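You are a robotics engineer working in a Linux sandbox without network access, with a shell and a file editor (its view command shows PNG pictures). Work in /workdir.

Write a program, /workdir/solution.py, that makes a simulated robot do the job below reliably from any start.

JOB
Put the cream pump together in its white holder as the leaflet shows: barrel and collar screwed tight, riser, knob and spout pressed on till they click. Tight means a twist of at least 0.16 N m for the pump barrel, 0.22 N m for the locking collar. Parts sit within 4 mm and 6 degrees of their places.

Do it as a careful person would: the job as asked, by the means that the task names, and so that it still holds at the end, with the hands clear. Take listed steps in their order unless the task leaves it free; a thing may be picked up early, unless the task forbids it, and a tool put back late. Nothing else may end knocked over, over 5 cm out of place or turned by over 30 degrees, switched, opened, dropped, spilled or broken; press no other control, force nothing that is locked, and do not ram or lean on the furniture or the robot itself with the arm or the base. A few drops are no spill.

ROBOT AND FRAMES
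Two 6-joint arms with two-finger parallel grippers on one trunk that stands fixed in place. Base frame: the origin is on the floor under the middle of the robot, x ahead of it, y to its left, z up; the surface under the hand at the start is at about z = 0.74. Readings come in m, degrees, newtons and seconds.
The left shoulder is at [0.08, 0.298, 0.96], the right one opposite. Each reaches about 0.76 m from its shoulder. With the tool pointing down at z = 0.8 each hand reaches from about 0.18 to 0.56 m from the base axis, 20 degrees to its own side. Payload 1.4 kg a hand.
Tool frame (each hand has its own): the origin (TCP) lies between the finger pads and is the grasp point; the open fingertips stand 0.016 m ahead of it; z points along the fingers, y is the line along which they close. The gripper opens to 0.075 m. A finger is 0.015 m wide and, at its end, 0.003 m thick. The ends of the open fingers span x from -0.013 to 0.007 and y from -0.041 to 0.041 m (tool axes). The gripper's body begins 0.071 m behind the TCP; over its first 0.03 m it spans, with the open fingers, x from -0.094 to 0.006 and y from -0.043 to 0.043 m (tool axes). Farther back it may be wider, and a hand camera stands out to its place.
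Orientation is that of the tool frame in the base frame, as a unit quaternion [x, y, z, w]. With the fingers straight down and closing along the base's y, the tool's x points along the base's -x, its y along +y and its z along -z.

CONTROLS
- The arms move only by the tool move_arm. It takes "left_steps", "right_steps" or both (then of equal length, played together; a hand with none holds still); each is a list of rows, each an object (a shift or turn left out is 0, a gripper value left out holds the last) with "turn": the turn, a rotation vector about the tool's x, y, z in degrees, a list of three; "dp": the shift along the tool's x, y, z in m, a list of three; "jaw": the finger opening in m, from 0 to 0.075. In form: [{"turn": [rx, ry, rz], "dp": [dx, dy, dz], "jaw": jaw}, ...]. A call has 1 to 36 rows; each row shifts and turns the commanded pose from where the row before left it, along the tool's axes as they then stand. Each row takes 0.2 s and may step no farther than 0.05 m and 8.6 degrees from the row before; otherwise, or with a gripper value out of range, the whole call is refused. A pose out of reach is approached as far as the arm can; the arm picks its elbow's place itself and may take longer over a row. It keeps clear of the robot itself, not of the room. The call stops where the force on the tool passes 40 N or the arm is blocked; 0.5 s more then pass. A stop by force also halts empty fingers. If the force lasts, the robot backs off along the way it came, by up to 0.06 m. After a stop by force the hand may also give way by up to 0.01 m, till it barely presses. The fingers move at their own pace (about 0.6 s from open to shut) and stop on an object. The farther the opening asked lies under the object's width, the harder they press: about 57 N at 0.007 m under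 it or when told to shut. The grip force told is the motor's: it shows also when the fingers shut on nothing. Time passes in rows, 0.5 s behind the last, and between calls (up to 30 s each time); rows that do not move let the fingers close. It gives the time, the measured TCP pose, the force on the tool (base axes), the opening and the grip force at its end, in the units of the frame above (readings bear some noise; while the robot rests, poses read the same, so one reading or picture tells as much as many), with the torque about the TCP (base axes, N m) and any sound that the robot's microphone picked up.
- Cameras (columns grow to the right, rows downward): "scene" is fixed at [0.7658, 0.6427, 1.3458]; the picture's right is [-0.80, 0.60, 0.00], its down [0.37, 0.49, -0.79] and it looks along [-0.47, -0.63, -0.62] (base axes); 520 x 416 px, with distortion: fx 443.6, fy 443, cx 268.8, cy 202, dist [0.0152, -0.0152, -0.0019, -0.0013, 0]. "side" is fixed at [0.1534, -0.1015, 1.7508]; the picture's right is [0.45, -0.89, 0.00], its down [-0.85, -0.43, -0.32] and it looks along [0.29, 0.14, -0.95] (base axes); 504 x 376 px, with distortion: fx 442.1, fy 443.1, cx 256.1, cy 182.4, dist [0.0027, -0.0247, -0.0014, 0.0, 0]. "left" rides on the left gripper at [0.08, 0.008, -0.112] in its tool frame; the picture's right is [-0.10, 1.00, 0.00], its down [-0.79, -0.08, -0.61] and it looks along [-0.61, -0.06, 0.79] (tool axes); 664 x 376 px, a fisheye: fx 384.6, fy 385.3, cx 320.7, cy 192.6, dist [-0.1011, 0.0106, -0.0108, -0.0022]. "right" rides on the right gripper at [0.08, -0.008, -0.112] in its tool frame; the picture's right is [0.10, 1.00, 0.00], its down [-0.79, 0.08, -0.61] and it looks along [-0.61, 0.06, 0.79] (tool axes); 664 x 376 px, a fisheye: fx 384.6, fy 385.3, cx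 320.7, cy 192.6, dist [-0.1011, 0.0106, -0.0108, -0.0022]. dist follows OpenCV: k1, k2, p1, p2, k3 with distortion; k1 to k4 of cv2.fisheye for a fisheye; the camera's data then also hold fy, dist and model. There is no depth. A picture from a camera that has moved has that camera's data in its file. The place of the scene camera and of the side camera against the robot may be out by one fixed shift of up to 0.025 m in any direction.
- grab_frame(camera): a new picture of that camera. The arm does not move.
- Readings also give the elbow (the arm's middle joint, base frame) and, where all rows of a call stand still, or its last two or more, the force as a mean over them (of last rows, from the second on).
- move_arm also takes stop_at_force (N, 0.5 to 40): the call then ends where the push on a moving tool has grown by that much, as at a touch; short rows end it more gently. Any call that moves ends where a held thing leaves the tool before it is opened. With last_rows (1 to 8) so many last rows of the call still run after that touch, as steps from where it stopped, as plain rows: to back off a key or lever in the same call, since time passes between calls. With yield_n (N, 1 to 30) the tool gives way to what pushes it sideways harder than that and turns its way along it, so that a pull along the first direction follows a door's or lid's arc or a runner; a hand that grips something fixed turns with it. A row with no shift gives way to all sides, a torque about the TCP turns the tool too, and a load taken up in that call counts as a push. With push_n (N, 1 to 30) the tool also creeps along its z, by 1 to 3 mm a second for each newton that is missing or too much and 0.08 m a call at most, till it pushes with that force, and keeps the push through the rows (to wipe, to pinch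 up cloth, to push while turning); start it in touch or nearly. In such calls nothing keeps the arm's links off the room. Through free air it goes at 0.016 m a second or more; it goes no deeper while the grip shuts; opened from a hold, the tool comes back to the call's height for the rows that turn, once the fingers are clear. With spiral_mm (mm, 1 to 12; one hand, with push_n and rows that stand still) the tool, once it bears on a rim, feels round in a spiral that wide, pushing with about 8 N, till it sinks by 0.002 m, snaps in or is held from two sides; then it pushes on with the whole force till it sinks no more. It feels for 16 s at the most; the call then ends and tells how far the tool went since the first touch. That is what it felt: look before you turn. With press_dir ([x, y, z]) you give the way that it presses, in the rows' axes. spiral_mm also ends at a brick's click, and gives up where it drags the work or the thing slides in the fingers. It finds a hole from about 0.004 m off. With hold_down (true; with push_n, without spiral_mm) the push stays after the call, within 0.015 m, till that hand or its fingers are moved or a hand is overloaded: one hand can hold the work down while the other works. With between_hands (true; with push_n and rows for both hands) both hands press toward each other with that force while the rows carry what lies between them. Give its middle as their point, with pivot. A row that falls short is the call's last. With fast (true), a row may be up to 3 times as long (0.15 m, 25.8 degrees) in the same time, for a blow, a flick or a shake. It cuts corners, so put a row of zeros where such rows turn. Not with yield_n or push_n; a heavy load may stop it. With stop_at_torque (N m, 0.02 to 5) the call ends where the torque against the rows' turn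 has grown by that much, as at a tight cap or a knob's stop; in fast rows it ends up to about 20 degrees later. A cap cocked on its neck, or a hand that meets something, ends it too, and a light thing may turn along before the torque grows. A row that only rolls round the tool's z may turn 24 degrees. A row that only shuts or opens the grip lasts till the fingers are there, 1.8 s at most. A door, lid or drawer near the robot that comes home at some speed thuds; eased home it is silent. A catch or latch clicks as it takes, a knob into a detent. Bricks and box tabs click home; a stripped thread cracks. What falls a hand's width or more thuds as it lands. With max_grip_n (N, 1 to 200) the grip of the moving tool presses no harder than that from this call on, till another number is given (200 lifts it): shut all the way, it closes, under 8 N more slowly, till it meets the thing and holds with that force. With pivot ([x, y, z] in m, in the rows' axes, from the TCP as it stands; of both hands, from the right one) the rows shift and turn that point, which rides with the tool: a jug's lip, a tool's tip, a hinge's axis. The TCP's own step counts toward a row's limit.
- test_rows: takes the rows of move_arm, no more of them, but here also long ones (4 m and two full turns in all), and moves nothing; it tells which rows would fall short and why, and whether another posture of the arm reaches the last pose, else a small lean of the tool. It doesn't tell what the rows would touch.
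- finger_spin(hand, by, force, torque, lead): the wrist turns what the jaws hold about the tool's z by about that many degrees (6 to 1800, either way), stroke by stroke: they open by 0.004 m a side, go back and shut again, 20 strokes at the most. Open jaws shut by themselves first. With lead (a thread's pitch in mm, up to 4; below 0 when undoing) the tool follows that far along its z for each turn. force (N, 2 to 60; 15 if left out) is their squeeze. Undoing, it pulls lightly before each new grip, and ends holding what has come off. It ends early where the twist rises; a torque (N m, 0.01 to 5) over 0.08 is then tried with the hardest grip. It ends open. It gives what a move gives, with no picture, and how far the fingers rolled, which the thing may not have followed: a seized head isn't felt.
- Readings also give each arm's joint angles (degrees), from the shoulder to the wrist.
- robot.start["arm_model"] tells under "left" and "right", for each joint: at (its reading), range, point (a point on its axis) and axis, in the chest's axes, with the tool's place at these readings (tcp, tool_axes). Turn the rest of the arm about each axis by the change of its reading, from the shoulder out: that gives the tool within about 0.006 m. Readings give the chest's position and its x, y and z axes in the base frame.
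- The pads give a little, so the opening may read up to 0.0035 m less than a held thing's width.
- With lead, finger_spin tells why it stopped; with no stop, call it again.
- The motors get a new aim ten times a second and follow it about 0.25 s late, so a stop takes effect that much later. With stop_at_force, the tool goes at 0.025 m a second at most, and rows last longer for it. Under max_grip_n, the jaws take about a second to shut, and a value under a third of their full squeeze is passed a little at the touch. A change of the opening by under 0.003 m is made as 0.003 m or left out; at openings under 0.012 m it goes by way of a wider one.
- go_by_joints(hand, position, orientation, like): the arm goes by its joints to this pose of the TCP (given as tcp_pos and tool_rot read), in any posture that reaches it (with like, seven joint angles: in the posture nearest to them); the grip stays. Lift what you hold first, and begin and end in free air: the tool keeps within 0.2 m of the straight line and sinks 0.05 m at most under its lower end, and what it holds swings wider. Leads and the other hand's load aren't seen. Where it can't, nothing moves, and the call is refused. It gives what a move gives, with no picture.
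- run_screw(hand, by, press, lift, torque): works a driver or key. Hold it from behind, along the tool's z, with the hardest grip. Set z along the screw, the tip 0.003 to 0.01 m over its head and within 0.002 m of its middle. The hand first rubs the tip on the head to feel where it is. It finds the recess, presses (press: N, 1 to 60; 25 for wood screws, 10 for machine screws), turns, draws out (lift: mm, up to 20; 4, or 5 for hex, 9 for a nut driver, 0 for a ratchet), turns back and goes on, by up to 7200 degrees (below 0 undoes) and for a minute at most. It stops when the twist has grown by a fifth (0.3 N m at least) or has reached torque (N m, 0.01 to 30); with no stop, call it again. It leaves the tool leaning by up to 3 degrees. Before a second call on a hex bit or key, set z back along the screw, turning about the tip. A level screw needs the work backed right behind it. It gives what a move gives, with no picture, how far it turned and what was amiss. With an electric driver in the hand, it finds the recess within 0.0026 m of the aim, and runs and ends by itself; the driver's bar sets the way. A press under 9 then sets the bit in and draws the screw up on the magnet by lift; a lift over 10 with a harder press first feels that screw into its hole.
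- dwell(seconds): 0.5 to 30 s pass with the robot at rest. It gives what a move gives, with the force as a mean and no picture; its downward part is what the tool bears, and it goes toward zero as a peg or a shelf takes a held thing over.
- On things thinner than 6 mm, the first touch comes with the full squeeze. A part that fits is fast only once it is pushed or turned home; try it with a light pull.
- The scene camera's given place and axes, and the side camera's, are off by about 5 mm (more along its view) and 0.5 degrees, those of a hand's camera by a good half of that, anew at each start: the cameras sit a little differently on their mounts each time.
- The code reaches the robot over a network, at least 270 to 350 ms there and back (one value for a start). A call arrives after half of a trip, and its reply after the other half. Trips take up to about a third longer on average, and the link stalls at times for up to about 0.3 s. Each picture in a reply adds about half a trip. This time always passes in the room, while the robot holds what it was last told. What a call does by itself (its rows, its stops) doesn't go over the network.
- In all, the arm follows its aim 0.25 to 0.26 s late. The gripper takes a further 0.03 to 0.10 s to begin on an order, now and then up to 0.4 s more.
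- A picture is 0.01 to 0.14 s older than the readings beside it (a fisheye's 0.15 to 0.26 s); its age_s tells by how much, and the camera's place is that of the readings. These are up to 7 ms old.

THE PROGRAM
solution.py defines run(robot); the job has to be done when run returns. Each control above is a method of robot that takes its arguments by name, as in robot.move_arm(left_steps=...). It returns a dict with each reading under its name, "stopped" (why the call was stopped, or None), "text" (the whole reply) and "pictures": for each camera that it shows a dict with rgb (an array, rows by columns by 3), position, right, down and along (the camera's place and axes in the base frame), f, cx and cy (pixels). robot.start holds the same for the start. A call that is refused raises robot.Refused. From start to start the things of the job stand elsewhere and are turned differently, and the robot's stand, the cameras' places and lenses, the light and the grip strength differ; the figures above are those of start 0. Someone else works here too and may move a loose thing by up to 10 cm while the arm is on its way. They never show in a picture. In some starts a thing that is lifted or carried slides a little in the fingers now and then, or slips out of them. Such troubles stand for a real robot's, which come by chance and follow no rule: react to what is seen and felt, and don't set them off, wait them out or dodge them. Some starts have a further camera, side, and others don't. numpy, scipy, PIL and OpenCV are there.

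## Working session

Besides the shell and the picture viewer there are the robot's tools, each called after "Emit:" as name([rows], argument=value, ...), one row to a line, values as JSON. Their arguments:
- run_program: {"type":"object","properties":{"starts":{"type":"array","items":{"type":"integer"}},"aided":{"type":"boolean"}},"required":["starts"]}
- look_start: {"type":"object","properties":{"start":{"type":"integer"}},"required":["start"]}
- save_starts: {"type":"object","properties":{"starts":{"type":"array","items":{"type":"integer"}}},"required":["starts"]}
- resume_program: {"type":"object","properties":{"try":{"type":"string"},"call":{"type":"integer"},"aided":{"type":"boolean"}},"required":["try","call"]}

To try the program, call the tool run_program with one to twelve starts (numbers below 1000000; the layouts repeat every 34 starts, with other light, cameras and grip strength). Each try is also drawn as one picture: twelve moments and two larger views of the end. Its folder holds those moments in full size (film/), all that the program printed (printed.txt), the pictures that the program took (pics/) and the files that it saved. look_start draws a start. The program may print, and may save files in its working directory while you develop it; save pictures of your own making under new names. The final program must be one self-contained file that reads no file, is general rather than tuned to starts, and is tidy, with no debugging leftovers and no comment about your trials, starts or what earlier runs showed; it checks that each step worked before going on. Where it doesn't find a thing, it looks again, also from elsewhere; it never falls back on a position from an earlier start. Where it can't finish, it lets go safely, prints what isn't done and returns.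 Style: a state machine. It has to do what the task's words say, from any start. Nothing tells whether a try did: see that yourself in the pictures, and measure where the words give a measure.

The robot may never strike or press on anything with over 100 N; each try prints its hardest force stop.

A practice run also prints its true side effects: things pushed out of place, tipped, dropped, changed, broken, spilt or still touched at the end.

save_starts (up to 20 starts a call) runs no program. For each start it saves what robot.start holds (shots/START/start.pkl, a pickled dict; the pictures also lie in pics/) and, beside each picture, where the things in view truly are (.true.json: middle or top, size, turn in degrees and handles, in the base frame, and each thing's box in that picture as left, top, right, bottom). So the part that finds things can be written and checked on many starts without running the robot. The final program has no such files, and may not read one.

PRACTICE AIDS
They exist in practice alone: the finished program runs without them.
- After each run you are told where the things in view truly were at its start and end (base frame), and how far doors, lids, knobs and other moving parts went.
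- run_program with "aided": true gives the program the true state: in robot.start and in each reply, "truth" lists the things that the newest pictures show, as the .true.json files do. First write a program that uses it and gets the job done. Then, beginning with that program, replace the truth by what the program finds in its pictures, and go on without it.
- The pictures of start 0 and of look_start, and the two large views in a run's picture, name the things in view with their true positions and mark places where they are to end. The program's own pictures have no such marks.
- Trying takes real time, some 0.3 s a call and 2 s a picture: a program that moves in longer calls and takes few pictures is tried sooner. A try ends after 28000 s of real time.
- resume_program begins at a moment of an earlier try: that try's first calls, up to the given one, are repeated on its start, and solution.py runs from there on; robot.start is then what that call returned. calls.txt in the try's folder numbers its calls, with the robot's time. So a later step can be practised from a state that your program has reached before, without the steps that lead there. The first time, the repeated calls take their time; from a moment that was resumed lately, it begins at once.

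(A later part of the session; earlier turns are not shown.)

```bash
cd /workdir && cat src/35_hand.py src/38_terrain.py src/40_world.py src/50_arm.py
```

```text
def camera_pose(data):
    axes = np.array([data["right"], data["down"], data["along"]], float).T
    return pose(Rotation.from_matrix(axes).as_matrix(), data["position"])


class Hand:
    """The true tool frame. The arm's base is a little off its place, and each joint is off its
    reading by a constant, by its sag under the weight beyond it, and by some play that changes
    as the arm moves."""
    OFFSETS = np.array([0.1, 1.5, 1.5, 2.5, 1.5, 3.5]) * DEG
    SAG, SAG_SPREAD = np.array([1, 3.5, 5, 5]) * DEG, np.array([1, 4, 4, 4]) * DEG
    PLAY = np.array([0.2, 0.2, 0.2, 0.25, 0.25, 0.25]) * DEG

    def __init__(self, belief, name, start):
        self.belief, self.name, self.side = belief, name, 1 if name == "left" else -1
        self.nominal = Kinematics(shifted(0.06, 0.3 * self.side, 0.96))
        self.base = Frame(belief, None, self.nominal.base, spread(1.2, 10))
        model = start["arm_model"][name]
        tool = pose(Rotation.from_matrix(np.array(model["tool_axes"]).T).as_matrix(),
                    np.add(model["tcp"], start["chest position"]))
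        self.mount = inverse(tool) @ camera_pose(start["pictures"][name])
        self.lens = Lens(start["pictures"][name])
        self.errors = np.r_[np.zeros(6), self.SAG, np.zeros(6)]
        self.part = belief.enrol(self, np.r_[self.OFFSETS, self.SAG_SPREAD, self.PLAY])
        self.play = slice(self.part.stop - 6, self.part.stop)
        self.joints = np.array([0, 30, 100, 50, 0, 0]) * DEG
        belief.constrain(self.jacobian()[3:], 4 * MM)
        self.reading, self.joints = tool, self.nominal.solve(tool)
        self.gap = start[name + "_finger_gap"]
        self.camera = Frame(belief, self, self.mount.copy(), spread(0.2, (1.8, 1.8, 3.8)))

    @property
    def kinematics(self):
        return Kinematics(self.base.local)

    def influence(self, joints):
        """How the errors act on the joints in this posture."""
        _, shoulder, elbow, wrist, yaw, _, tool = self.nominal.links(joints)
        masses = [(carry(tool, (-0.04, 0, -0.11)), 1.0), (0.4 * elbow[:3, 3] + 0.6 * wrist[:3, 3], 1.0),
                  (0.5 * shoulder[:3, 3] + 0.5 * elbow[:3, 3], 1.4)]
        hinges = (shoulder, 1, 3), (elbow, 1, 2), (wrist, 1, 1), (yaw, 0, 1)
        loads = [np.cross(EZ, sum(mass * (point - frame[:3, 3]) for point, mass in masses[:count]))
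                 @ frame[:3, axis] for frame, axis, count in hinges]
        return np.c_[np.eye(6), np.eye(6)[:, 1:5] * (np.array(loads) - (0.7, 0.38, 0, 0)), np.eye(6)]

    def posture(self):
        """The true joint angles."""
        return self.joints + self.influence(self.joints) @ self.errors

    def reading_at(self, posture):
        """What the tool's pose will read in this true posture."""
        joints = posture
        for _ in range(2):
            joints = posture - self.influence(joints) @ self.errors
        return self.nominal.forward(joints)

    def leeway(self, postures):
        """How far the joint nearest to its limit is from it. The elbow's last degrees count for
        less, as they add little reach."""
        offsets = self.errors[:6]
        spare = np.minimum(postures - np.maximum(offsets, 0) - LOWEST, HIGHEST - postures + np.minimum(offsets, 0))
        bend = postures[..., 2] - max(offsets[2], 0) - LOWEST[2]
        spare[..., 2] = np.minimum(spare[..., 2], 0.5 * bend * abs(bend))
        return np.nan_to_num(spare, nan=-1).min(-1)

    def pose(self):
        return self.kinematics.forward(self.posture())

    def jacobian(self):
        joints = self.kinematics.rates(self.posture()) @ self.influence(self.joints)
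        return joints @ self.belief.rows(self.part) + adjoint(seen(self, self.base)) @ self.base.jacobian()

    def nudge(self, step):
        self.errors = self.errors + step

    def wobble(self):
        rates = self.belief.rows(self.play).T * self.PLAY
        return rates @ rates.T

    def arrive(self, reading, gap):
        """Takes a new reading. The farther the arm went, the less is known of its play."""
        joints = self.nominal.solve(reading, 0)
        moved = np.maximum(abs(joints - self.joints) - 0.1 * DEG, 0)
        kept = np.exp(-(moved / (15 * DEG)) ** 1.5 - (moved.max() / (40 * DEG)) ** 1.5)
        self.reading, self.joints, self.gap = reading, joints, gap
        self.errors[-6:] *= kept
        self.belief.rewrite(self.play, kept[:, None] * self.belief.rows(self.play),
                            np.diag((1 - kept ** 2) * self.PLAY ** 2))

    def pieces(self, posture=None, gap=None):
        """The shapes of hand and arm with their poses, in one posture or in several."""
        links = self.kinematics.links(self.posture() if posture is None else posture)
        half = (self.gap if gap is None else gap) / 2
        return [(CAMERA, links[-1]), (PALM, links[-1]),
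                *((shape, links[-1] @ shifted(y=side * half)) for side, shape in FINGERS.items()),
                *((shape, links[index]) for index, shape in LINKS.items())]


class Terrain:
    """The height of all that stands in the way, on a grid, widened by several margins."""
    MARGINS = (1, 2, 4, 7, 12, 20, 32)

    def __init__(self, pieces, beneath=None, widest=MARGINS[-1]):
        points = np.clip(np.vstack([carry(place, shape.skin)[:, :2] for shape, place in pieces]),
                         (0.04, -0.7), (0.86, 0.7))
        self.beneath, self.corner = beneath, (points.min(0) - 0.04).round(3)
        self.size = np.rint((points.max(0) + 0.04 - self.corner) / MM).astype(int)
        heights = np.full(self.size, TABLE, np.float32)
        for shape, place in pieces:
            self.stamp(heights, shape, place)
        kernels = [cv2.getStructuringElement(kind, (3, 3)) for kind in (cv2.MORPH_RECT, cv2.MORPH_CROSS)]
        levels = []
        for margin in range(1, widest + 1):
            heights = cv2.dilate(heights, kernels[margin % 2])
            if margin in self.MARGINS:
                levels.append(heights)
        self.levels = cv2.merge(levels).reshape(-1, len(levels))

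    def cells(self, points):
        return np.clip(np.rint((points[..., :2] - self.corner) / MM).astype(int), 0, self.size - 1)

    def stamp(self, heights, shape, place):
        cells = self.cells(carry(place, shape.skin))
        low, high = np.maximum(cells.min(0) - 2, 0), np.minimum(cells.max(0) + 3, self.size)
        coarse = 1 if shape.step < 5 * MM else 3
        grid = np.moveaxis(np.mgrid[low[0]:high[0]:coarse, low[1]:high[1]:coarse], 0, -1)
        sky = place[:3, 3] + 1000 * EZ
        floor = np.pad(grid.reshape(-1, 2) * MM + self.corner, ((0, 0), (0, 1)))
        eye, rays = carry(inverse(place), sky), (floor - sky) @ place[:3, :3] / sky[2]
        depth = np.full(len(rays), np.inf)
        for solid in shape.solids:
            enter, leave = solid.crossing(eye, rays)
            depth = np.where(enter < leave, np.minimum(depth, enter), depth)
        for cut in shape.cuts if shape in (HOLDER, COVER) else ():
            enter, leave = cut.crossing(eye, rays)
            depth = np.where(enter < leave, np.maximum(depth, leave), depth)
        tops = (sky[2] - depth).reshape(grid.shape[:2]).repeat(coarse, 0).repeat(coarse, 1)
        patch = heights[low[0]:high[0], low[1]:high[1]]
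        np.maximum(patch, tops[:patch.shape[0], :patch.shape[1]], out=patch)

    def floors(self, points):
        """For each margin, the highest top within it of each point."""
        cells = self.cells(points)
        tops = self.levels.take(cells[..., 0] * self.size[1] + cells[..., 1], 0)
        return np.maximum(tops, self.beneath.floors(points)) if self.beneath else tops

    def clearance(self, points):
        room = points[..., 2:].astype(np.float32) - self.floors(points)
        return np.minimum(room, np.float32(MM) * np.array(self.MARGINS, np.float32)).max(-1)

    def room(self, hand, postures, gap, load=None):
        """For each posture, the least clearance of the arm beyond what its parts need. `load` is
        a shape with its pose in the hand."""
        if not len(postures):
            return np.zeros(0)
        pieces = hand.pieces(postures, gap)
        tools = pieces[0][1]
        clouds = [(shape.skin, places) for shape, places in pieces]
        clouds += [(FINGERTIPS[side], tools @ shifted(y=side * gap / 2)) for side in FINGERTIPS]
        least = np.full(len(postures), np.inf)
        for points, places in clouds:
            alive = least > -3 * MM
            need = 0.05 * length(carry_all(places[:1], points)[0] - carry(tools[0], 0.01 * EZ))
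            need = np.minimum(np.maximum(need - 0.025 * gap, 0), 12 * MM)
            spare = self.clearance(carry_all(places[alive], points)) - need
            least[alive] = np.minimum(least[alive], spare.min(1))
        if load:
            points = carry_all(tools @ load[1], load[0].skin)
            least = np.minimum(least, self.clearance(points).min(1))
        return least


SHAPES = {"holder": HOLDER, "left board": BOARD, "right board": BOARD, "leaflet": LEAFLET,
          "body": BODY, "first ball": BALL, "second ball": BALL, "barrel": BARREL, "riser": RISER,
          "spring": SPRING, "plunger": PLUNGER, "cover": COVER, "collar": COLLAR, "knob": KNOB,
          "spout": SPOUT}
FITTINGS = {"left board": LEFT_RESTS, "right board": RIGHT_RESTS, "holder": SCREWS}
GOOD_FIT, POOR_FIT = 0.42, 0.28     # shares of an outline that lie on edges
WORKPLACE = 0.51    # how far the parts may lie to either side of the holder
TABLE_EDGE = 0.24   # how far the table goes on from the holder toward the robot


class View:
    """A picture with its camera's frame and the pieces of the robot that may be in it."""

    def __init__(self, world, hand, picture):
        self.hand, self.camera, self.picture = hand, hand.camera, picture
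        back = inverse(hand.camera.pose())
        self.robot = [(shape, back @ place) for shape, place in hand.pieces()[1:4] + world.other(hand).pieces()]

    def keep(self):
        """Gives the view a frame of its own, so that it stays of use when the hand moves on."""
        self.camera = Frame(self.hand.belief, self.camera, np.eye(4), np.zeros(6))
        self.camera.attach(None)
        return self

    def wobble(self):
        if self.camera is self.hand.camera:
            return self.hand.wobble()
        return self.camera.unseen_move(spread(0.2, 1), self.camera.pose())

    def shows(self, thing):
        points = carry(seen(self.camera, thing), thing.shape.skin[::7])
        return (self.picture.shows(self.picture.project(points)) & (length(points) < 0.45)).mean() > 0.1


class World:
    def __init__(self, start):
        self.belief = Belief()
        self.hands = {name: Hand(self.belief, name, start) for name in ("left", "right")}
        self.things = {name: Thing(self.belief, name, shape) for name, shape in SHAPES.items()}

    def known(self):
        return [thing for thing in self.things.values() if thing.known]

    def loose(self):
        """The parts that aren't built in yet."""
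        return [thing for thing in self.things.values() if thing.shape in GRIPS and thing.parent is None]

    def pieces(self, but=()):
        """The shapes of the known things with their poses."""
        things = [thing for thing in self.known() if thing not in but]
        return ([(thing.shape, thing.pose()) for thing in things]
                + [(FITTINGS[thing.name], thing.pose()) for thing in things if thing.name in FITTINGS])

    def other(self, hand):
        return self.hands["right" if hand.name == "left" else "left"]

    def middle(self):
        """The y of the middle of this job's place. Others work to both sides of it."""
        return self.things["holder"].pose()[1, 3]

    def terrain(self, but=(), hand=None):
        """What is in the way: the things, the surroundings and perhaps one hand with its arm."""
        neighbours = [(NEIGHBOUR, shifted(y=self.middle() + side * (WORKPLACE + 0.21))) for side in (-1, 1)]
        return Terrain([(CHEST, np.eye(4)), (NECK, np.eye(4)), *neighbours, *self.pieces(but),
                        *(hand.pieces() if hand else ())])

    def screens(self, view, but=()):
        """All that may hide something in a view, in its camera's frame."""
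        back, pieces = inverse(view.camera.pose()), self.pieces(but)
        if any(thing.shape is BODY and thing.held() for thing in but):
            pieces.append((POCKET, self.things["holder"].pose()))
        return [(shape, back @ place) for shape, place in pieces] + view.robot

    def fit(self, sights, wobble):
        """Fits things to views all together. Each sight is a view and a thing."""
        guesses = [(view.picture, thing.shape, seen(view.camera, thing), self.screens(view, [thing]))
                   for view, thing in sights]
        rows = np.vstack([self.belief.between(view.camera, thing)[1] for view, thing in sights])
        slack = block_diag(*(slack_of(*guess[1:3]) for guess in guesses))
        return fit_outlines(guesses, rows @ (self.belief.covariance + 6 * wobble) @ rows.T + slack)

    def match(self, sights, wobble):
        """Fits things to views, and learns from those that fit."""
        fits = self.fit(sights, wobble)
        good = [((view.camera, thing), fit, slack_of(thing.shape, fit.relative))
                for (view, thing), fit in zip(sights, fits) if fit.share > GOOD_FIT]
        if good:
            pairs, good_fits, slacks = zip(*good)
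            self.belief.observe(pairs, good_fits, block_diag(*slacks), wobble)
        return fits

    def learn(self, view, *things):
        """Places the camera by the things at rest, and then fits each of these."""
        resting = [thing for thing in self.known() if not thing.held() and thing not in things
                   and thing.shape is not LEAFLET and view.shows(thing)]
        anchors = [thing for thing in resting + list(things) if not thing.held() and thing.shape is not BALL]
        fits = dict(zip(anchors, self.match([(view, thing) for thing in anchors], view.wobble()))) if anchors else {}
        for thing in things:
            if thing not in fits or fits[thing].share < GOOD_FIT:
                wobble = thing.wobble() + (thing.parent.wobble() if thing.held() and thing.parent is not view.hand else 0)
                fits[thing], = self.match([(view, thing)], wobble)
        return [fits[thing] for thing in things]

    def match_fingers(self, hand, picture):
        """Learns from the fingers in the picture how the camera sits on the hand."""
        jaws = Shape("dark", finger(-1, picture.gap / MM) + finger(1, picture.gap / MM))
        relative, rows = self.belief.between(hand.camera, hand)
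        slack = np.diag(spread(0.1, 0.15) ** 2)
        prior = 2 * rows @ self.belief.covariance @ rows.T + slack
        fit, = fit_outlines([(picture, jaws, relative, [(PALM, relative)])], prior)
        if fit.share > 0.4:
            self.belief.observe([(hand.camera, hand)], [fit], slack, 0)
        return fit


# ---------------------------------------------------------------------------------------------
# Moving an arm.
# ---------------------------------------------------------------------------------------------

class Setback(Exception):
    """Something did not go as planned, and the step has to be tried anew."""


OPEN, SHUT = 0.075, 0.0


def joint_line(start, end, step=5 * DEG):
    count = 1 + int(abs(end - start).max() / step)
    return np.linspace(start, end, count + 1)[1:]


class Arm:
    def __init__(self, robot, world, hand):
        self.robot, self.world, self.hand, self.name = robot, world, hand, hand.name
        self.command, self.reply = hand.reading, robot.start
        self.halted = self.clicked = False
        self.partner = self.load = self.grasp = self.origin = None
        self.parking = np.array([45 * hand.side, -12, 108, 66, 0, 0]) * DEG

    def call(self, control, **arguments):
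        reply = self.reply = getattr(self.robot, control)(**arguments)
        for name, hand in self.world.hands.items():
            turn = Rotation.from_quat(reply[name + "_tool_rot"]).as_matrix()
            hand.arrive(pose(turn, reply[name + "_tcp_pos"]), reply[name + "_finger_gap"])
        self.halted = bool(reply["stopped"]) or "out of reach" in reply["text"]
        if self.halted:
            self.command = self.hand.reading
        self.clicked |= "snap" in str(reply.get("heard"))
        if self.load and self.hand.gap < 5 * MM:
            thing, self.load = self.load, None
            thing.lose()
            raise Setback(f"the {thing.name} slipped out of the fingers")

    def force(self):
        return np.array(self.reply[self.name + "_force"])

    def torque_about(self, point):
        """The torque with which the tool turns clockwise about an upright through this point."""
        lever = self.hand.pose()[:3, 3] - point
        return (self.reply[self.name + "_wrist_torque"] + np.cross(lever, self.force()))[2]

    def tool_for(self, place):
        """The tool pose that brings the held thing to this pose."""
        return place @ inverse(self.load.local)

    def play(self, commands, step=0.04, jaw=None, rest=0, **options):
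        """Sends the command through these poses. Tells whether it was halted on the way."""
        rows = []
        for goal in commands:
            whole = to_twist(inverse(self.command) @ goal)
            count = 1 + int(max(length(whole[:3]) / (8 * DEG), length(whole[3:]) / step))
            for remaining in range(count, 0, -1):
                twist = to_twist(inverse(self.command) @ goal) / remaining
                self.command = self.command @ from_twist(twist)
                rows.append({"turn": (twist[:3] / DEG).tolist(), "dp": twist[3:].tolist()})
        rows += [{"turn": [0, 0, 0], "dp": [0, 0, 0]} for _ in range(rest)]
        if jaw is not None:
            rows[0]["jaw"] = float(np.clip(jaw, SHUT, OPEN))
        for first in range(0, len(rows), 36):
            options[self.name + "_steps"] = rows[first:first + 36]
            self.call("move_arm", **options)
            if self.halted:
                break
        return self.halted

    def strain(self):
        """How far the tool is held off its command, in base axes. The arm acts like a spring."""
        return self.hand.reading[:3, 3] - self.command[:3, 3]

    def trim(self, share=0.6):
        """In free air, takes what the tool is off its command for an error of the joints."""
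        self.command = blend(self.command, self.hand.reading, share)

    def posture_for(self, tool):
        posture = self.hand.kinematics.solve(tool)
        if self.hand.leeway(posture) < 0:
            raise Setback(f"out of the {self.name} arm's reach")
        return posture

    def glide(self, *tools, **options):
        """Moves through these true poses in straight lines."""
        return self.play([self.hand.reading_at(self.posture_for(tool)) for tool in tools], **options)

    def push(self, shift, **options):
        """Shifts the command from where it stands, along the true axes of the base."""
        goal = self.hand.reading_at(self.posture_for(shifted(*shift) @ self.hand.pose()))
        return self.play([goal @ inverse(self.hand.reading) @ self.command], **options)

    def settle(self, tool, within=0.6 * MM, point=(0, 0, 0), tries=5):
        """Glides through free air till this point of the tool is there; height matters less."""
        for _ in range(tries):
            miss = (carry(tool, point) - carry(self.hand.pose(), point)) * (1, 1, 0.4)
            turn = to_twist(inverse(self.hand.pose()) @ tool)[:3]
            if length(miss) < within and length(turn) < 0.7 * DEG:
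                break
            if self.glide(tool, step=0.015) or length(self.strain()) > 8 * MM:
                raise Setback(f"the {self.name} hand met something")
            self.trim()

    def jaws(self, gap, **options):
        self.play([self.command], jaw=gap, **options)
        return self.hand.gap

    def ease(self):
        """Stops pressing."""
        if length(self.strain()) > 2 * MM:
            self.play([self.hand.reading], step=5 * MM)

    def release(self, support):
        """Leaves the held thing on another or on the table, and lifts the hand clear."""
        self.ease()
        self.load.attach(support)
        self.load = None
        self.jaws(self.hand.gap + 0.011)
        self.follow(self.way_up(self.hand.posture())[1:3])

    def back_off(self):
        """Lifts the empty hand out from among things."""
        self.ease()
        way = self.way_up(self.hand.posture())
        if len(way) > 1 and self.world.terrain().room(self.hand, way[:1], self.hand.gap) < 5 * MM:
            self.follow(way[1:3])

    def way_up(self, posture):
        """Postures above this one, 20 mm apart, with the tool leaning out where it has to."""
        kinematics, way = self.hand.kinematics, [posture]
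        leans = [turned((np.sin(posture[0]), -np.cos(posture[0]), 0), lean * DEG) for lean in range(25)]
        while len(way) < 13:
            tool = shifted(z=0.02) @ kinematics.forward(way[-1])
            postures = kinematics.solve(np.array([about(tool[:3, 3], lean) @ tool for lean in leans]))
            fine = self.hand.leeway(postures) > min(3 * DEG, self.hand.leeway(way[-1]))
            if not fine.any() or tool[2, 3] > 1.08:
                break
            way.append(postures[fine.argmax()])
        return np.array(way)

    def route(self, goal, jaw=None):
        """Two lists of postures that lead to the goal: up, and then across and down while the
        fingers go to `jaw`. None if all ways are blocked."""
        terrain = self.world.terrain([self.load], self.world.other(self.hand))
        load, gap = self.load and (self.load.shape, self.load.local), self.hand.gap
        gaps = [gap] if jaw is None or abs(jaw - gap) < 3 * MM else np.linspace(gap, jaw, 3)

        def room(postures, openings):
            return np.min([terrain.room(self.hand, postures, opening, load) for opening in openings], 0)

        def passable(way, openings):
            rooms = room(way, openings)
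            return np.flatnonzero(np.minimum.accumulate(rooms) >= min(rooms[0], 0) - 2 * MM)

        up, down = self.way_up(self.hand.posture()), self.way_up(goal)
        pairs = sorted(itertools.product(passable(up, gaps[:1]), passable(down, gaps)), key=sum)
        leaving, arriving = room(up, gaps), room(down, gaps)
        for need, (rise, fall) in itertools.product((12 * MM, 5 * MM, 0), pairs):
            if (min(leaving[rise], arriving[fall]) >= need
                    and room(joint_line(up[rise], down[fall], 2 * DEG), gaps).min() >= need):
                first = int(np.argmax(np.minimum.accumulate(leaving[rise::-1])[::-1] >= need))
                way = [*up[1:rise + 1], *joint_line(up[rise], down[fall]), *down[:fall][::-1]]
                return way[:first * (len(gaps) > 1)], way[first * (len(gaps) > 1):]
        return None

    def go(self, goal, jaw=None):
        """Goes to a posture through free air, if there is a way."""
        route = self.route(goal, jaw)
        if route:
            if route[0]:
                self.follow(route[0])
            self.follow(route[1], jaw=jaw)
            if jaw is not None and abs(self.hand.gap - jaw) > 6 * MM:
                self.jaws(jaw)
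        return route is not None

    def travel(self, goal, jaw=None):
        """Goes to a posture, after the other arm has made way if it must."""
        if not self.go(goal, jaw):
            self.partner.park()
            if not self.go(goal, jaw):
                raise Setback(f"no free way for the {self.name} arm")

    def follow(self, postures, **options):
        if self.play([self.hand.reading_at(posture) for posture in postures], rest=2, **options):
            raise Setback(f"the {self.name} arm was stopped")
        self.trim(0.8)

    def above(self, tool, gap, need):
        """The lowest posture over this pose at which the empty hand has that much room."""
        way = self.way_up(self.posture_for(tool))
        roomy = self.world.terrain().room(self.hand, way, gap) > need
        return way[roomy.argmax() if roomy.any() else -1]

    def parked(self):
        return bool(abs(self.hand.posture() - self.parking).max() < 5 * DEG)

    def park(self):
        if not self.parked():
            self.go(self.parking)

    def eye(self):
        return self.hand.camera.pose()[:3, 3]

    def picture(self):
        data = self.robot.grab_frame(camera=self.name)["pictures"][self.name]
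        self.hand.arrive(camera_pose(data) @ inverse(self.hand.mount), self.hand.gap)
        return Picture(data, self.hand.gap)
```

```bash
cd /workdir && cat src/55_grasp.py src/65_steps.py src/68_plan.py src/70_cell.py
```

```text
# ---------------------------------------------------------------------------------------------
# Choosing grasps and viewpoints.
# ---------------------------------------------------------------------------------------------

@dataclass(frozen=True)
class Grip:
    """A place to hold a part by (millimetres): round about its z, or flat across its y, which `yaw`
    turns about z."""
    point: tuple
    width: float
    cost: float = 0
    round: bool = True
    yaw: float = 0


GRIPS = {
    BODY: (Grip((RISER_X, 0, 33), 31.8, 0.3), Grip((8, 0, 16), 36, round=False)),
    BALL: (Grip((0, 0, 7), 14),),
    BARREL: (Grip((0, 0, 70), 41.2), Grip((0, 0, 50), 41.2, 0.1), Grip((0, 0, 25), 41.2, 1.5)),
    RISER: (Grip((0, 0, 94), 22), Grip((0, 0, 65), 22, 0.1), Grip((0, 0, 35), 22, 1.5)),
    SPRING: (Grip((0, 0, 45), 24), Grip((0, 0, 32), 24, 0.3), Grip((0, 0, 14), 24, 1.5)),
    PLUNGER: (Grip((0, 0, 53), 13.9), Grip((0, 0, 40), 13.9, 0.3), Grip((0, 0, 7), 25.6, 1.5)),
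    COVER: (Grip((3, 0, 8), 56.2, round=False), Grip((-25, 0, 8), 56.2, 0.5, False),
            Grip((30, 0, 8), 56.2, 0.5, False), Grip((-52, 0, 11), 15, 4, False, 90)),
    COLLAR: (Grip((0, 0, 12), 49.5),),
    KNOB: (Grip((0, 0, 18), 35.3),),
    SPOUT: (Grip((0, 0, 17), 24.4),),
}
SYMMETRIC = BALL, BARREL, RISER, SPRING, PLUNGER, COLLAR, KNOB
FINGERTIP = 16 * MM
TURNS = 24          # so many grasps in a row differ only by a turn about a round part's z


@dataclass
class Grasp:
    tool: np.ndarray        # in the part's axes
    point: np.ndarray
    width: float
    cost: float
    round: bool

    @property
    def opening(self):
        return min(self.width + 0.012, OPEN)


@lru_cache
def grasps_of(shape):
    grasps, down = [], turned(EY, np.pi)
    depths = {11: 0, 7.5: 0.2, 4.5: 0.6} if shape is not BALL else {4.5: 0, 2.5: 0.5}
    for grip, depth, pitch in itertools.product(GRIPS[shape], depths, range(-170, 181, 10)):
        point = np.array(grip.point) * MM
        lean = down @ turned(EY, pitch * DEG) @ shifted(z=depth * MM - FINGERTIP)
        grasps += [Grasp(shifted(*point) @ turned(EZ, (grip.yaw + azimuth) * DEG) @ lean, point, grip.width * MM,
                         grip.cost + depths[depth], grip.round)
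                   for azimuth in range(0, 360, 360 // TURNS if grip.round else 180)]
    return grasps


def rate_grasps(hand, grasps, place, terrain, lift):
    """The cost of each grasp on a part at this pose, where the hand comes and goes from above."""
    tools = place @ np.array([grasp.tool for grasp in grasps])
    postures = hand.kinematics.solve(tools)
    leeway = np.minimum(hand.leeway(postures), hand.leeway(hand.kinematics.solve(shifted(z=lift) @ tools)))
    tilt, slope = np.arccos(np.clip(-tools[:, 2, 2], -1, 1)), abs(tools[:, 2, 1])
    fine = (leeway > 3 * DEG) & (tilt < 85 * DEG) & (slope < 0.55)
    room, openings = np.full(len(grasps), -1.0), np.array([grasp.opening for grasp in grasps])
    for opening in np.unique(openings[fine]):
        group = fine & (openings == opening)
        room[group] = terrain.room(hand, postures[group], opening)
    shaky = 3 * np.exp((30 - postures[:, 2] / DEG) / 10)       # a stretched arm is hard to steer
    cost = ((tilt / (55 * DEG)) ** 2 + 8 * slope ** 2 + 2 * np.exp(-leeway / (10 * DEG)) + shaky
            + 1.5 * np.exp(-np.maximum(room, -3 * MM) / (2 * MM)) + [grasp.cost / 2 for grasp in grasps])
    return np.where(room > -1.5 * MM, cost, np.inf)


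@lru_cache
def camera_rosette():
    """Directions to look along, each with the ways that the camera may be turned on it."""
    sights = np.array([turned(EZ, azimuth * DEG) @ turned(EY, elevation * DEG) @ pose(np.c_[-EY, -EZ, EX])
                       for azimuth in range(0, 360, 15) for elevation in (12, 22, 35, 50, 65, 85)])
    turns = np.array([turned(EZ, spin * DEG) @ turned(EY, aside * DEG) @ turned(EX, -above * DEG)
                      for spin in range(-180, 180, 30) for aside, above in ((0, 3), (0, 14), (-25, 12), (25, 12))])
    return (sights[:, None] @ turns).reshape(-1, 4, 4), sights[:, :3, 2].repeat(len(turns), 0)


def hidden_by(pieces, eye, points):
    rays = points.reshape(-1, 3) - eye
    depths = [shape.thickness(carry(inverse(place), eye), rays @ place[:3, :3], 0, 1) for shape, place in pieces]
    return (sum(depths, np.zeros(len(rays))) > 0).reshape(points.shape[:-1])


def crosswise(eye, points, slope=0.45):
    """A preference for looking down at these points across another eye's line of sight."""
    theirs = unit((points.mean(0) - eye) * (1, 1, 0))
    return lambda views: 1.5 * ((views @ theirs) / length(views[:, :2])) ** 2 + 4 * (views[:, 2] + slope) ** 2


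def viewpoints(world, hand, points, preference, but=(), gap=OPEN):
    """Postures from which a hand's camera sees these points, the best first. `preference` gives
    the cost of looking along each of several directions."""
    centre, reaches = points.mean(0), (0.16, 0.19, 0.23, 0.3)
    cameras, views = (np.concatenate([array] * len(reaches)) for array in camera_rosette())
    distances = np.repeat(reaches, len(views) // len(reaches))
    cameras[:, :3, 3] = centre - views * distances[:, None]
    postures = hand.kinematics.solve(cameras @ inverse(hand.camera.local))
    leeway = hand.leeway(postures)
    cameras, views, distances, postures, leeway = (array[leeway > 4 * DEG] for array in
                                                   (cameras, views, distances, postures, leeway))
    local = (points - cameras[:, None, :3, 3]) @ cameras[:, :3, :3]
    own = [(shape, inverse(hand.camera.pose()) @ place) for shape, place in hand.pieces(gap=gap)[1:4]]
    hidden = ~hand.lens.shows(hand.lens.project(local), 20) | hidden_by(own, np.zeros(3), local)
    cost = (preference(views) + distances / 0.1 + np.exp(-leeway / (8 * DEG))
            + 0.15 * abs(postures - hand.posture()).max(1))
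    order, chosen = np.argsort(cost + 4 * hidden.mean(1)), {}
    other, terrain = world.other(hand).pieces(), world.terrain()
    other_arm, screens = Terrain(other), other + world.pieces(but)
    for group in np.array_split(order, 1 + len(order) // 1000):
        if len(chosen) < 60:
            group = group[other_arm.room(hand, postures[group], gap) > 18 * MM]
            for index in group[terrain.room(hand, postures[group], gap) > 8 * MM]:
                eye = cameras[index, :3, 3]
                if tuple(eye) not in chosen and len(chosen) < 60:
                    unseen = hidden[index] | hidden_by(screens, eye, points)
                    chosen[tuple(eye)] = cost[index] + 4 * unseen.mean(), index
    return [postures[index] for _, index in sorted(chosen.values())]


@dataclass(frozen=True)
class Step:
    """One step of the leaflet. Heights are in millimetres above the part's seat."""
    part: str
    base: str           # the thing that it goes on or in
    seat: tuple         # in the axes of the base
    clear: float        # from this height up it is clear of the rest
    low: float          # the hand lowers it to this height
    means: str          # what takes it from there to its seat: "weight", "screw" or "press"
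    play: tuple = (0.15, 0.2, 0.7)      # on its seat: degrees, millimetres sideways and in height
    gleam: tuple = ()   # of a part that ends deep within the pump: its shiny top's radius and height

    @property
    def local(self):
        return shifted(*np.multiply(self.seat, MM))


STEPS = (
    Step("body", "holder", (0, 0, 1), 9, 0, "weight", (0.5, 0.6, 0.4)),
    Step("first ball", "body", (BARREL_X, 0, 14), 16.4, 17, "weight", gleam=(1, 12)),
    Step("second ball", "body", (RISER_X, 0, 8), 33.5, 34, "weight", gleam=(1, 12)),
    Step("barrel", "body", (BARREL_X, 0, 20.2), 10.2, 10, "screw"),
    Step("riser", "body", (RISER_X, 0, 26.4), 15.1, 2, "press"),
    Step("spring", "barrel", (0, 0, 10), 91, 62, "weight", gleam=(11, 54)),
    Step("plunger", "barrel", (0, 0, 64.8), 36.2, 0, "weight", (2, 1, 2)),
    Step("cover", "body", (0, 0, 95), 55, 0, "weight", (5.5, 1, 3)),
    Step("collar", "barrel", (0, 0, 87.6), 52.5, 9, "screw"),
    Step("knob", "plunger", (0, 0, 65.5), 9.5, 2, "press"),
    Step("spout", "riser", (0, 0, 108.6), 12.6, 2, "press"),
)




# ---------------------------------------------------------------------------------------------
# Planning how to bring a part somewhere, if need be by setting it down on the way.
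# ---------------------------------------------------------------------------------------------

@dataclass
class Carry:
    """One leg of a part's way: the hand, its grasp, and the part's pose at the end."""
    cost: float
    hand: Hand
    grasp: Grasp
    goal: np.ndarray
    to_seat: bool


class Planner:
    """A graph whose nodes are poses of one part. Two are linked where one grasp serves in both."""
    LEG = 1.5           # the cost of picking a part up once more

    def __init__(self, world, thing, without=()):
        thing.straighten()
        self.world, self.thing, self.shape = world, thing, thing.shape
        self.hands, self.grasps = list(world.hands.values()), grasps_of(thing.shape)
        self.terrain = world.terrain([thing, *without])
        self.start = self.rate(thing.pose())

    def rate(self, place, lift=0.03):
        """The costs by hand, by grasp, and by the turn about its z that makes no odds to a round part."""
        terrain = Terrain([(self.shape, place)], self.terrain)
        costs = np.array([rate_grasps(hand, self.grasps, place, terrain, lift) for hand in self.hands])
        return costs.reshape(2, -1, TURNS if self.shape in SYMMETRIC else 1)

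    def rate_seat(self, step, seat):
        lowest = step.low if step.means == "weight" else 0
        costs = self.rate(seat @ shifted(z=lowest * MM), (step.clear - lowest + 18) * MM)
        if step.means == "screw":
            stroke = (np.isfinite(costs).sum(-1, keepdims=True) - 1) * 360 / TURNS
            costs = costs + np.where(stroke >= 60, 200 / np.maximum(stroke, 1), np.inf)
        return costs

    def free_spots(self, reach, shunned):
        """Level spots with room for the part, on the table or a board, away from these points."""
        tops, (x, y, _) = self.terrain.floors(BENCH)[..., 1], self.world.things["holder"].centre()
        usable = (BENCH[..., 0] > x - TABLE_EDGE + 0.03) & (BENCH[..., 0] < 0.6) & (abs(BENCH[..., 1] - y) < 0.42)
        room = np.max([cv2.distanceTransform(np.uint8(usable & (abs(tops - level) < 2 * MM)), cv2.DIST_L2, 5) * 4 * MM
                       for level in (TABLE, TABLE + 8 * MM)], 0)
        for point in shunned:
            room[length(BENCH - point[:2]) < 0.13] = 0
        scores = np.where(room > reach + 8 * MM, np.minimum(room, reach + 0.05) - 0.2 * abs(BENCH[..., 0] - 0.34), -1)
        spots = []
        while len(spots) < 10 and scores.max() > -1:
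            spot = np.unravel_index(scores.argmax(), scores.shape)
            spots.append(np.r_[BENCH[spot], tops[spot]])
            scores[length(BENCH - BENCH[spot]) < 0.09] = -1
        return spots

    def stops(self, attitude, shunned=()):
        """Poses in this attitude at which the part can be left, each with its costs."""
        place = resting(self.shape, attitude)
        reach = length(carry(place, self.shape.skin)[:, :2]).max()
        yaws = [0] if self.shape in SYMMETRIC and abs(place[2, 2]) > 0.99 else range(0, 360, 45)
        places = [shifted(*spot) @ turned(EZ, yaw * DEG) @ place for spot in self.free_spots(reach, shunned) for yaw in yaws]
        return [(place, self.rate(place)) for place in places]

    def cheapest(self, goals, stops, to_seat):
        """The first leg of the cheapest way to one of the goals."""
        nodes = goals + stops
        costs = np.array([rated.min(-1) for _, rated in nodes])
        costs += np.reshape([length(place[:2, 3] - self.thing.pose()[:2, 3]) for place, _ in nodes], (-1, 1, 1))
        remaining = np.r_[np.zeros(len(goals)), np.full(len(stops), np.inf)]
        for _ in range(3):
            onward = (costs + remaining[:, None, None]).min(0)
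            remaining = np.minimum(remaining, (costs + onward).min((1, 2)) + self.LEG)
        totals = self.start.min(-1) + costs + remaining[:, None, None]
        node, hand, kind = np.unravel_index(totals.argmin(), totals.shape)
        first, last = (self.grasps[kind * rated.shape[-1] + rated[hand, kind].argmin()]
                       for rated in (self.start, nodes[node][1]))
        goal = nodes[node][0] @ last.tool @ inverse(first.tool)
        return Carry(totals.min(), self.hands[hand], first, goal, to_seat and node < len(goals))

    def to_seat(self, step, seat):
        goals, stops = [(seat, self.rate_seat(step, seat))], []
        best = self.cheapest(goals, stops, True)
        if np.isfinite(self.start).any() and np.isfinite(goals[0][1]).any():
            for attitude, place in enumerate(ATTITUDES[self.shape]):
                if best.cost > (5 if attitude == 0 else 11) and place is not INVERTED:
                    stops += self.stops(attitude)
                    best = self.cheapest(goals, stops, True)
        return best

    def aside(self, shunned):
        """The way to any spot away from these points."""
        goals = []
        for attitude in range(len(ATTITUDES[self.shape])) if np.isfinite(self.start).any() else ():
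            goals += self.stops(attitude, shunned)
            if goals and (best := self.cheapest(goals, [], False)).cost < 12:
                return best
        return None

    def in_place(self, step):
        """The hand and the grasp for fastening the part where it stands."""
        costs = self.rate_seat(step, self.thing.pose()).reshape(2, -1)
        if not np.isfinite(costs).any():
            raise Setback(f"no way to grip the {step.part} in the pump")
        hand, grasp = np.unravel_index(costs.argmin(), costs.shape)
        return self.hands[hand], self.grasps[grasp]


def on_holder(world, thing):
    points = carry(seen(world.things["holder"], thing), thing.shape.skin)
    return (abs(points[:, :2]) < (0.064, 0.035)).all(1).any()


def boxed_in(world, thing):
    """Whether the pump will stand in the way of picking this part up when its turn comes."""
    places = {"holder": world.things["holder"].pose()}
    if length(thing.centre() - places["holder"][:3, 3]) > 0.2:
        return False
    for step in itertools.takewhile(lambda step: step.part != thing.name, STEPS):
        places[step.part] = places[step.base] @ step.local
    planner = Planner(world, thing, world.loose())
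    planner.terrain = Terrain([(SHAPES[name], place) for name, place in places.items()], planner.terrain)
    return planner.rate(thing.pose()).min() > max(planner.start.min() + 1.5, 4)


def choose_carry(world, step, seat):
    """The thing to pick up next for this step, and its way: the part, or what is in its way."""
    part = world.things[step.part]
    others = [thing for thing in world.loose() if thing.known and thing is not part]
    shunned = [world.things["holder"].centre(), part.centre()]
    for thing in others:
        if on_holder(world, thing) or boxed_in(world, thing):
            if way := Planner(world, thing).aside(shunned):
                return thing, way
    direct = Planner(world, part).to_seat(step, seat)
    if direct.cost > 16:
        for thing in sorted(others, key=lambda thing: length(shunned - thing.centre()).min())[:4]:
            if Planner(world, part, [thing]).to_seat(step, seat).cost < direct.cost - 4:
                if way := Planner(world, thing).aside(shunned):
                    return thing, way
    if direct.cost == np.inf or any(on_holder(world, thing) for thing in others):
        raise Setback(f"no way to bring the {step.part}")
    return part, direct


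# ---------------------------------------------------------------------------------------------
# Skills: looking, picking up and putting down.
# ---------------------------------------------------------------------------------------------

# Postures of the left arm from which its camera sees its half of the table.
SURVEY = np.array([[-40, 5, 110, 80, -10, -45], [-20, 40, 65, 65, 20, -90], [-5, 5, 120, 45, 40, -100],
                   [25, 35, 80, 60, 35, -95], [5, 35, 65, 80, -20, 95], [-30, 35, 80, 65, -40, 95],
                   [-10, -15, 135, 50, -40, 90], [-40, -25, 150, 25, -35, 95]]) * DEG
NARROW = 0.014      # an opening at which the fingers hide little


class Handler:
    def __init__(self, robot):
        self.world = World(robot.start)
        self.things = self.world.things
        self.arms = {name: Arm(robot, self.world, hand) for name, hand in self.world.hands.items()}
        for name, arm in self.arms.items():
            arm.partner = self.arms[self.world.other(arm.hand).name]
            self.world.match_fingers(arm.hand, Picture(robot.start["pictures"][name], arm.hand.gap))
        self.chance = np.random.default_rng(0)

    def calibrate(self):
        for arm in self.arms.values():
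            arm.jaws(NARROW)
            self.world.match_fingers(arm.hand, arm.picture())

    def survey(self, variety):
        """Looks over the whole table. `variety` moves the viewpoints off their usual places."""
        views = []
        try:
            for arm in self.arms.values():
                arm.park()
            for arm in self.arms.values():
                side = arm.hand.side
                for posture in SURVEY * (side, 1, 1, 1, side, side):
                    posture = posture + variety * self.chance.uniform(-1, 1, 6) * (10, 0, 0, 4, 8, 15) * DEG
                    if arm.go(np.clip(posture, LOWEST + 10 * DEG, HIGHEST - 10 * DEG), NARROW):
                        views.append(View(self.world, arm.hand, arm.picture()).keep())
                arm.park()
            if views:
                take_stock(self.world, views)
        finally:
            self.world.belief.dismiss(len(views))

    def look(self, arm, *things):
        return self.world.learn(View(self.world, arm.hand, arm.picture()), *things)

    def sees(self, arm, thing):
        """Looks for a thing where it is believed to be, and then farther round."""
        view = View(self.world, arm.hand, arm.picture())
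        if thing.shape is BALL and not thing.held():
            self.world.learn(view)
            merit, place = spot_ball(self.world, [view], thing, thing.pose(), 12)
            if merit > 0:
                thing.reset(view.camera, inverse(view.camera.pose()) @ place)
                thing.attach(None)
                thing.doubt(0.1, (1.2, 1.2, 0.7))
            return merit > 0
        fit, = self.world.learn(view, thing)
        if fit.share < GOOD_FIT:
            fit, = self.world.match([(view, thing)], 12 * thing.wobble())
        return fit.share > GOOD_FIT

    def watch(self, arm, points, but, preference, skip=0):
        """Brings an arm's camera to where it sees these points."""
        postures = viewpoints(self.world, arm.hand, points, preference, but)
        return any(arm.go(posture, OPEN) for posture in (postures[skip:] + postures[:skip])[:6])

    def seek(self, arm, thing):
        """Looks for a thing from where the hand is, and failing that from elsewhere."""
        points = thing.landmarks()
        return (self.sees(arm, thing)
                or self.watch(arm, points, [thing], crosswise(arm.eye(), points, 0.7)) and self.sees(arm, thing))

    def grip(self, arm, thing, grasp):
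        def tool(height=0.0):
            return shifted(z=height) @ thing.pose() @ grasp.tool

        def come_above():
            arm.travel(arm.above(tool(), grasp.opening, 12 * MM), grasp.opening)
            return arm.hand.posture()

        arm.partner.park()
        above = come_above()
        thing.doubt((1, 1, 2), (2, 2, 0.5))
        if not self.seek(arm, thing):
            thing.lose()
            raise Setback(f"the {thing.name} is not where it was")
        if abs(arm.hand.posture() - above).max() > 10 * DEG:
            come_above()
        if self.world.terrain().room(arm.hand, arm.posture_for(tool())[None], grasp.opening) < -2.5 * MM:
            raise Setback(f"no room to grip the {thing.name}")
        for height in (0.012, 0):
            arm.settle(tool(height), 1.5 * MM, tries=2)
            if self.look(arm, thing)[0].share < POOR_FIT and thing.shape is not BALL:
                thing.lose()
                raise Setback(f"the {thing.name} has gone")
        arm.settle(tool(), 1 * MM, tries=3)
        if not -0.0045 < arm.jaws(SHUT) - grasp.width < 0.002:
            arm.jaws(grasp.opening)
            thing.lose()
            raise Setback(f"missed the {thing.name}")
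        self.take_over(arm, thing, grasp)

    @staticmethod
    def take_over(arm, thing, grasp):
        """The pads have drawn the part into their middle, and parallel to them."""
        local, origin = seen(arm.hand, thing), thing.pose()
        point = carry(local, grasp.point)
        across = unit(EY - local[:3, 2] * local[1, 2]) if grasp.round else local[:3, :3] @ grasp.tool[:3, 1]
        thing.reset(arm.hand, shifted(y=-point[1]) @ about(point, swing(across, EY)) @ local)
        thing.loosen(spread((1, 2, 1.5), (1, 0.3, 1)), arm.hand.pose() @ shifted(*point * (1, 0, 1)))
        arm.load, arm.grasp, arm.origin = thing, grasp, origin

    def pick(self, arm, thing, grasp):
        self.grip(arm, thing, grasp)
        arm.glide(shifted(z=0.028) @ arm.hand.pose(), step=0.01)
        arm.trim()
        self.check_hold(arm)

    def check_hold(self, arm):
        """A held thing may slide between the pads."""
        arm.load.loosen(spread((0.3, 2, 0.3), (2, 0.1, 2)), arm.hand.pose())
        return self.sees(arm, arm.load)

    def bring(self, arm, place):
        """Carries the held thing to this pose in free air."""
        arm.travel(arm.posture_for(arm.tool_for(place)))
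        self.check_hold(arm)

    def set_down(self, arm, place):
        thing = arm.load
        self.bring(arm, shifted(z=0.025) @ place)
        arm.settle(arm.tool_for(shifted(z=0.008) @ place), 1.5 * MM, tries=3)
        for _ in range(12):
            if (arm.push(-2 * MM * EZ, step=1.1 * MM) or arm.strain()[2] > 3.5 * MM
                    or thing.centre()[2] < carry(place, thing.shape.centre)[2] - 1.5 * MM):
                break
        arm.release(None)
        thing.doubt(2, 1.5)
        self.sees(arm, thing)
```

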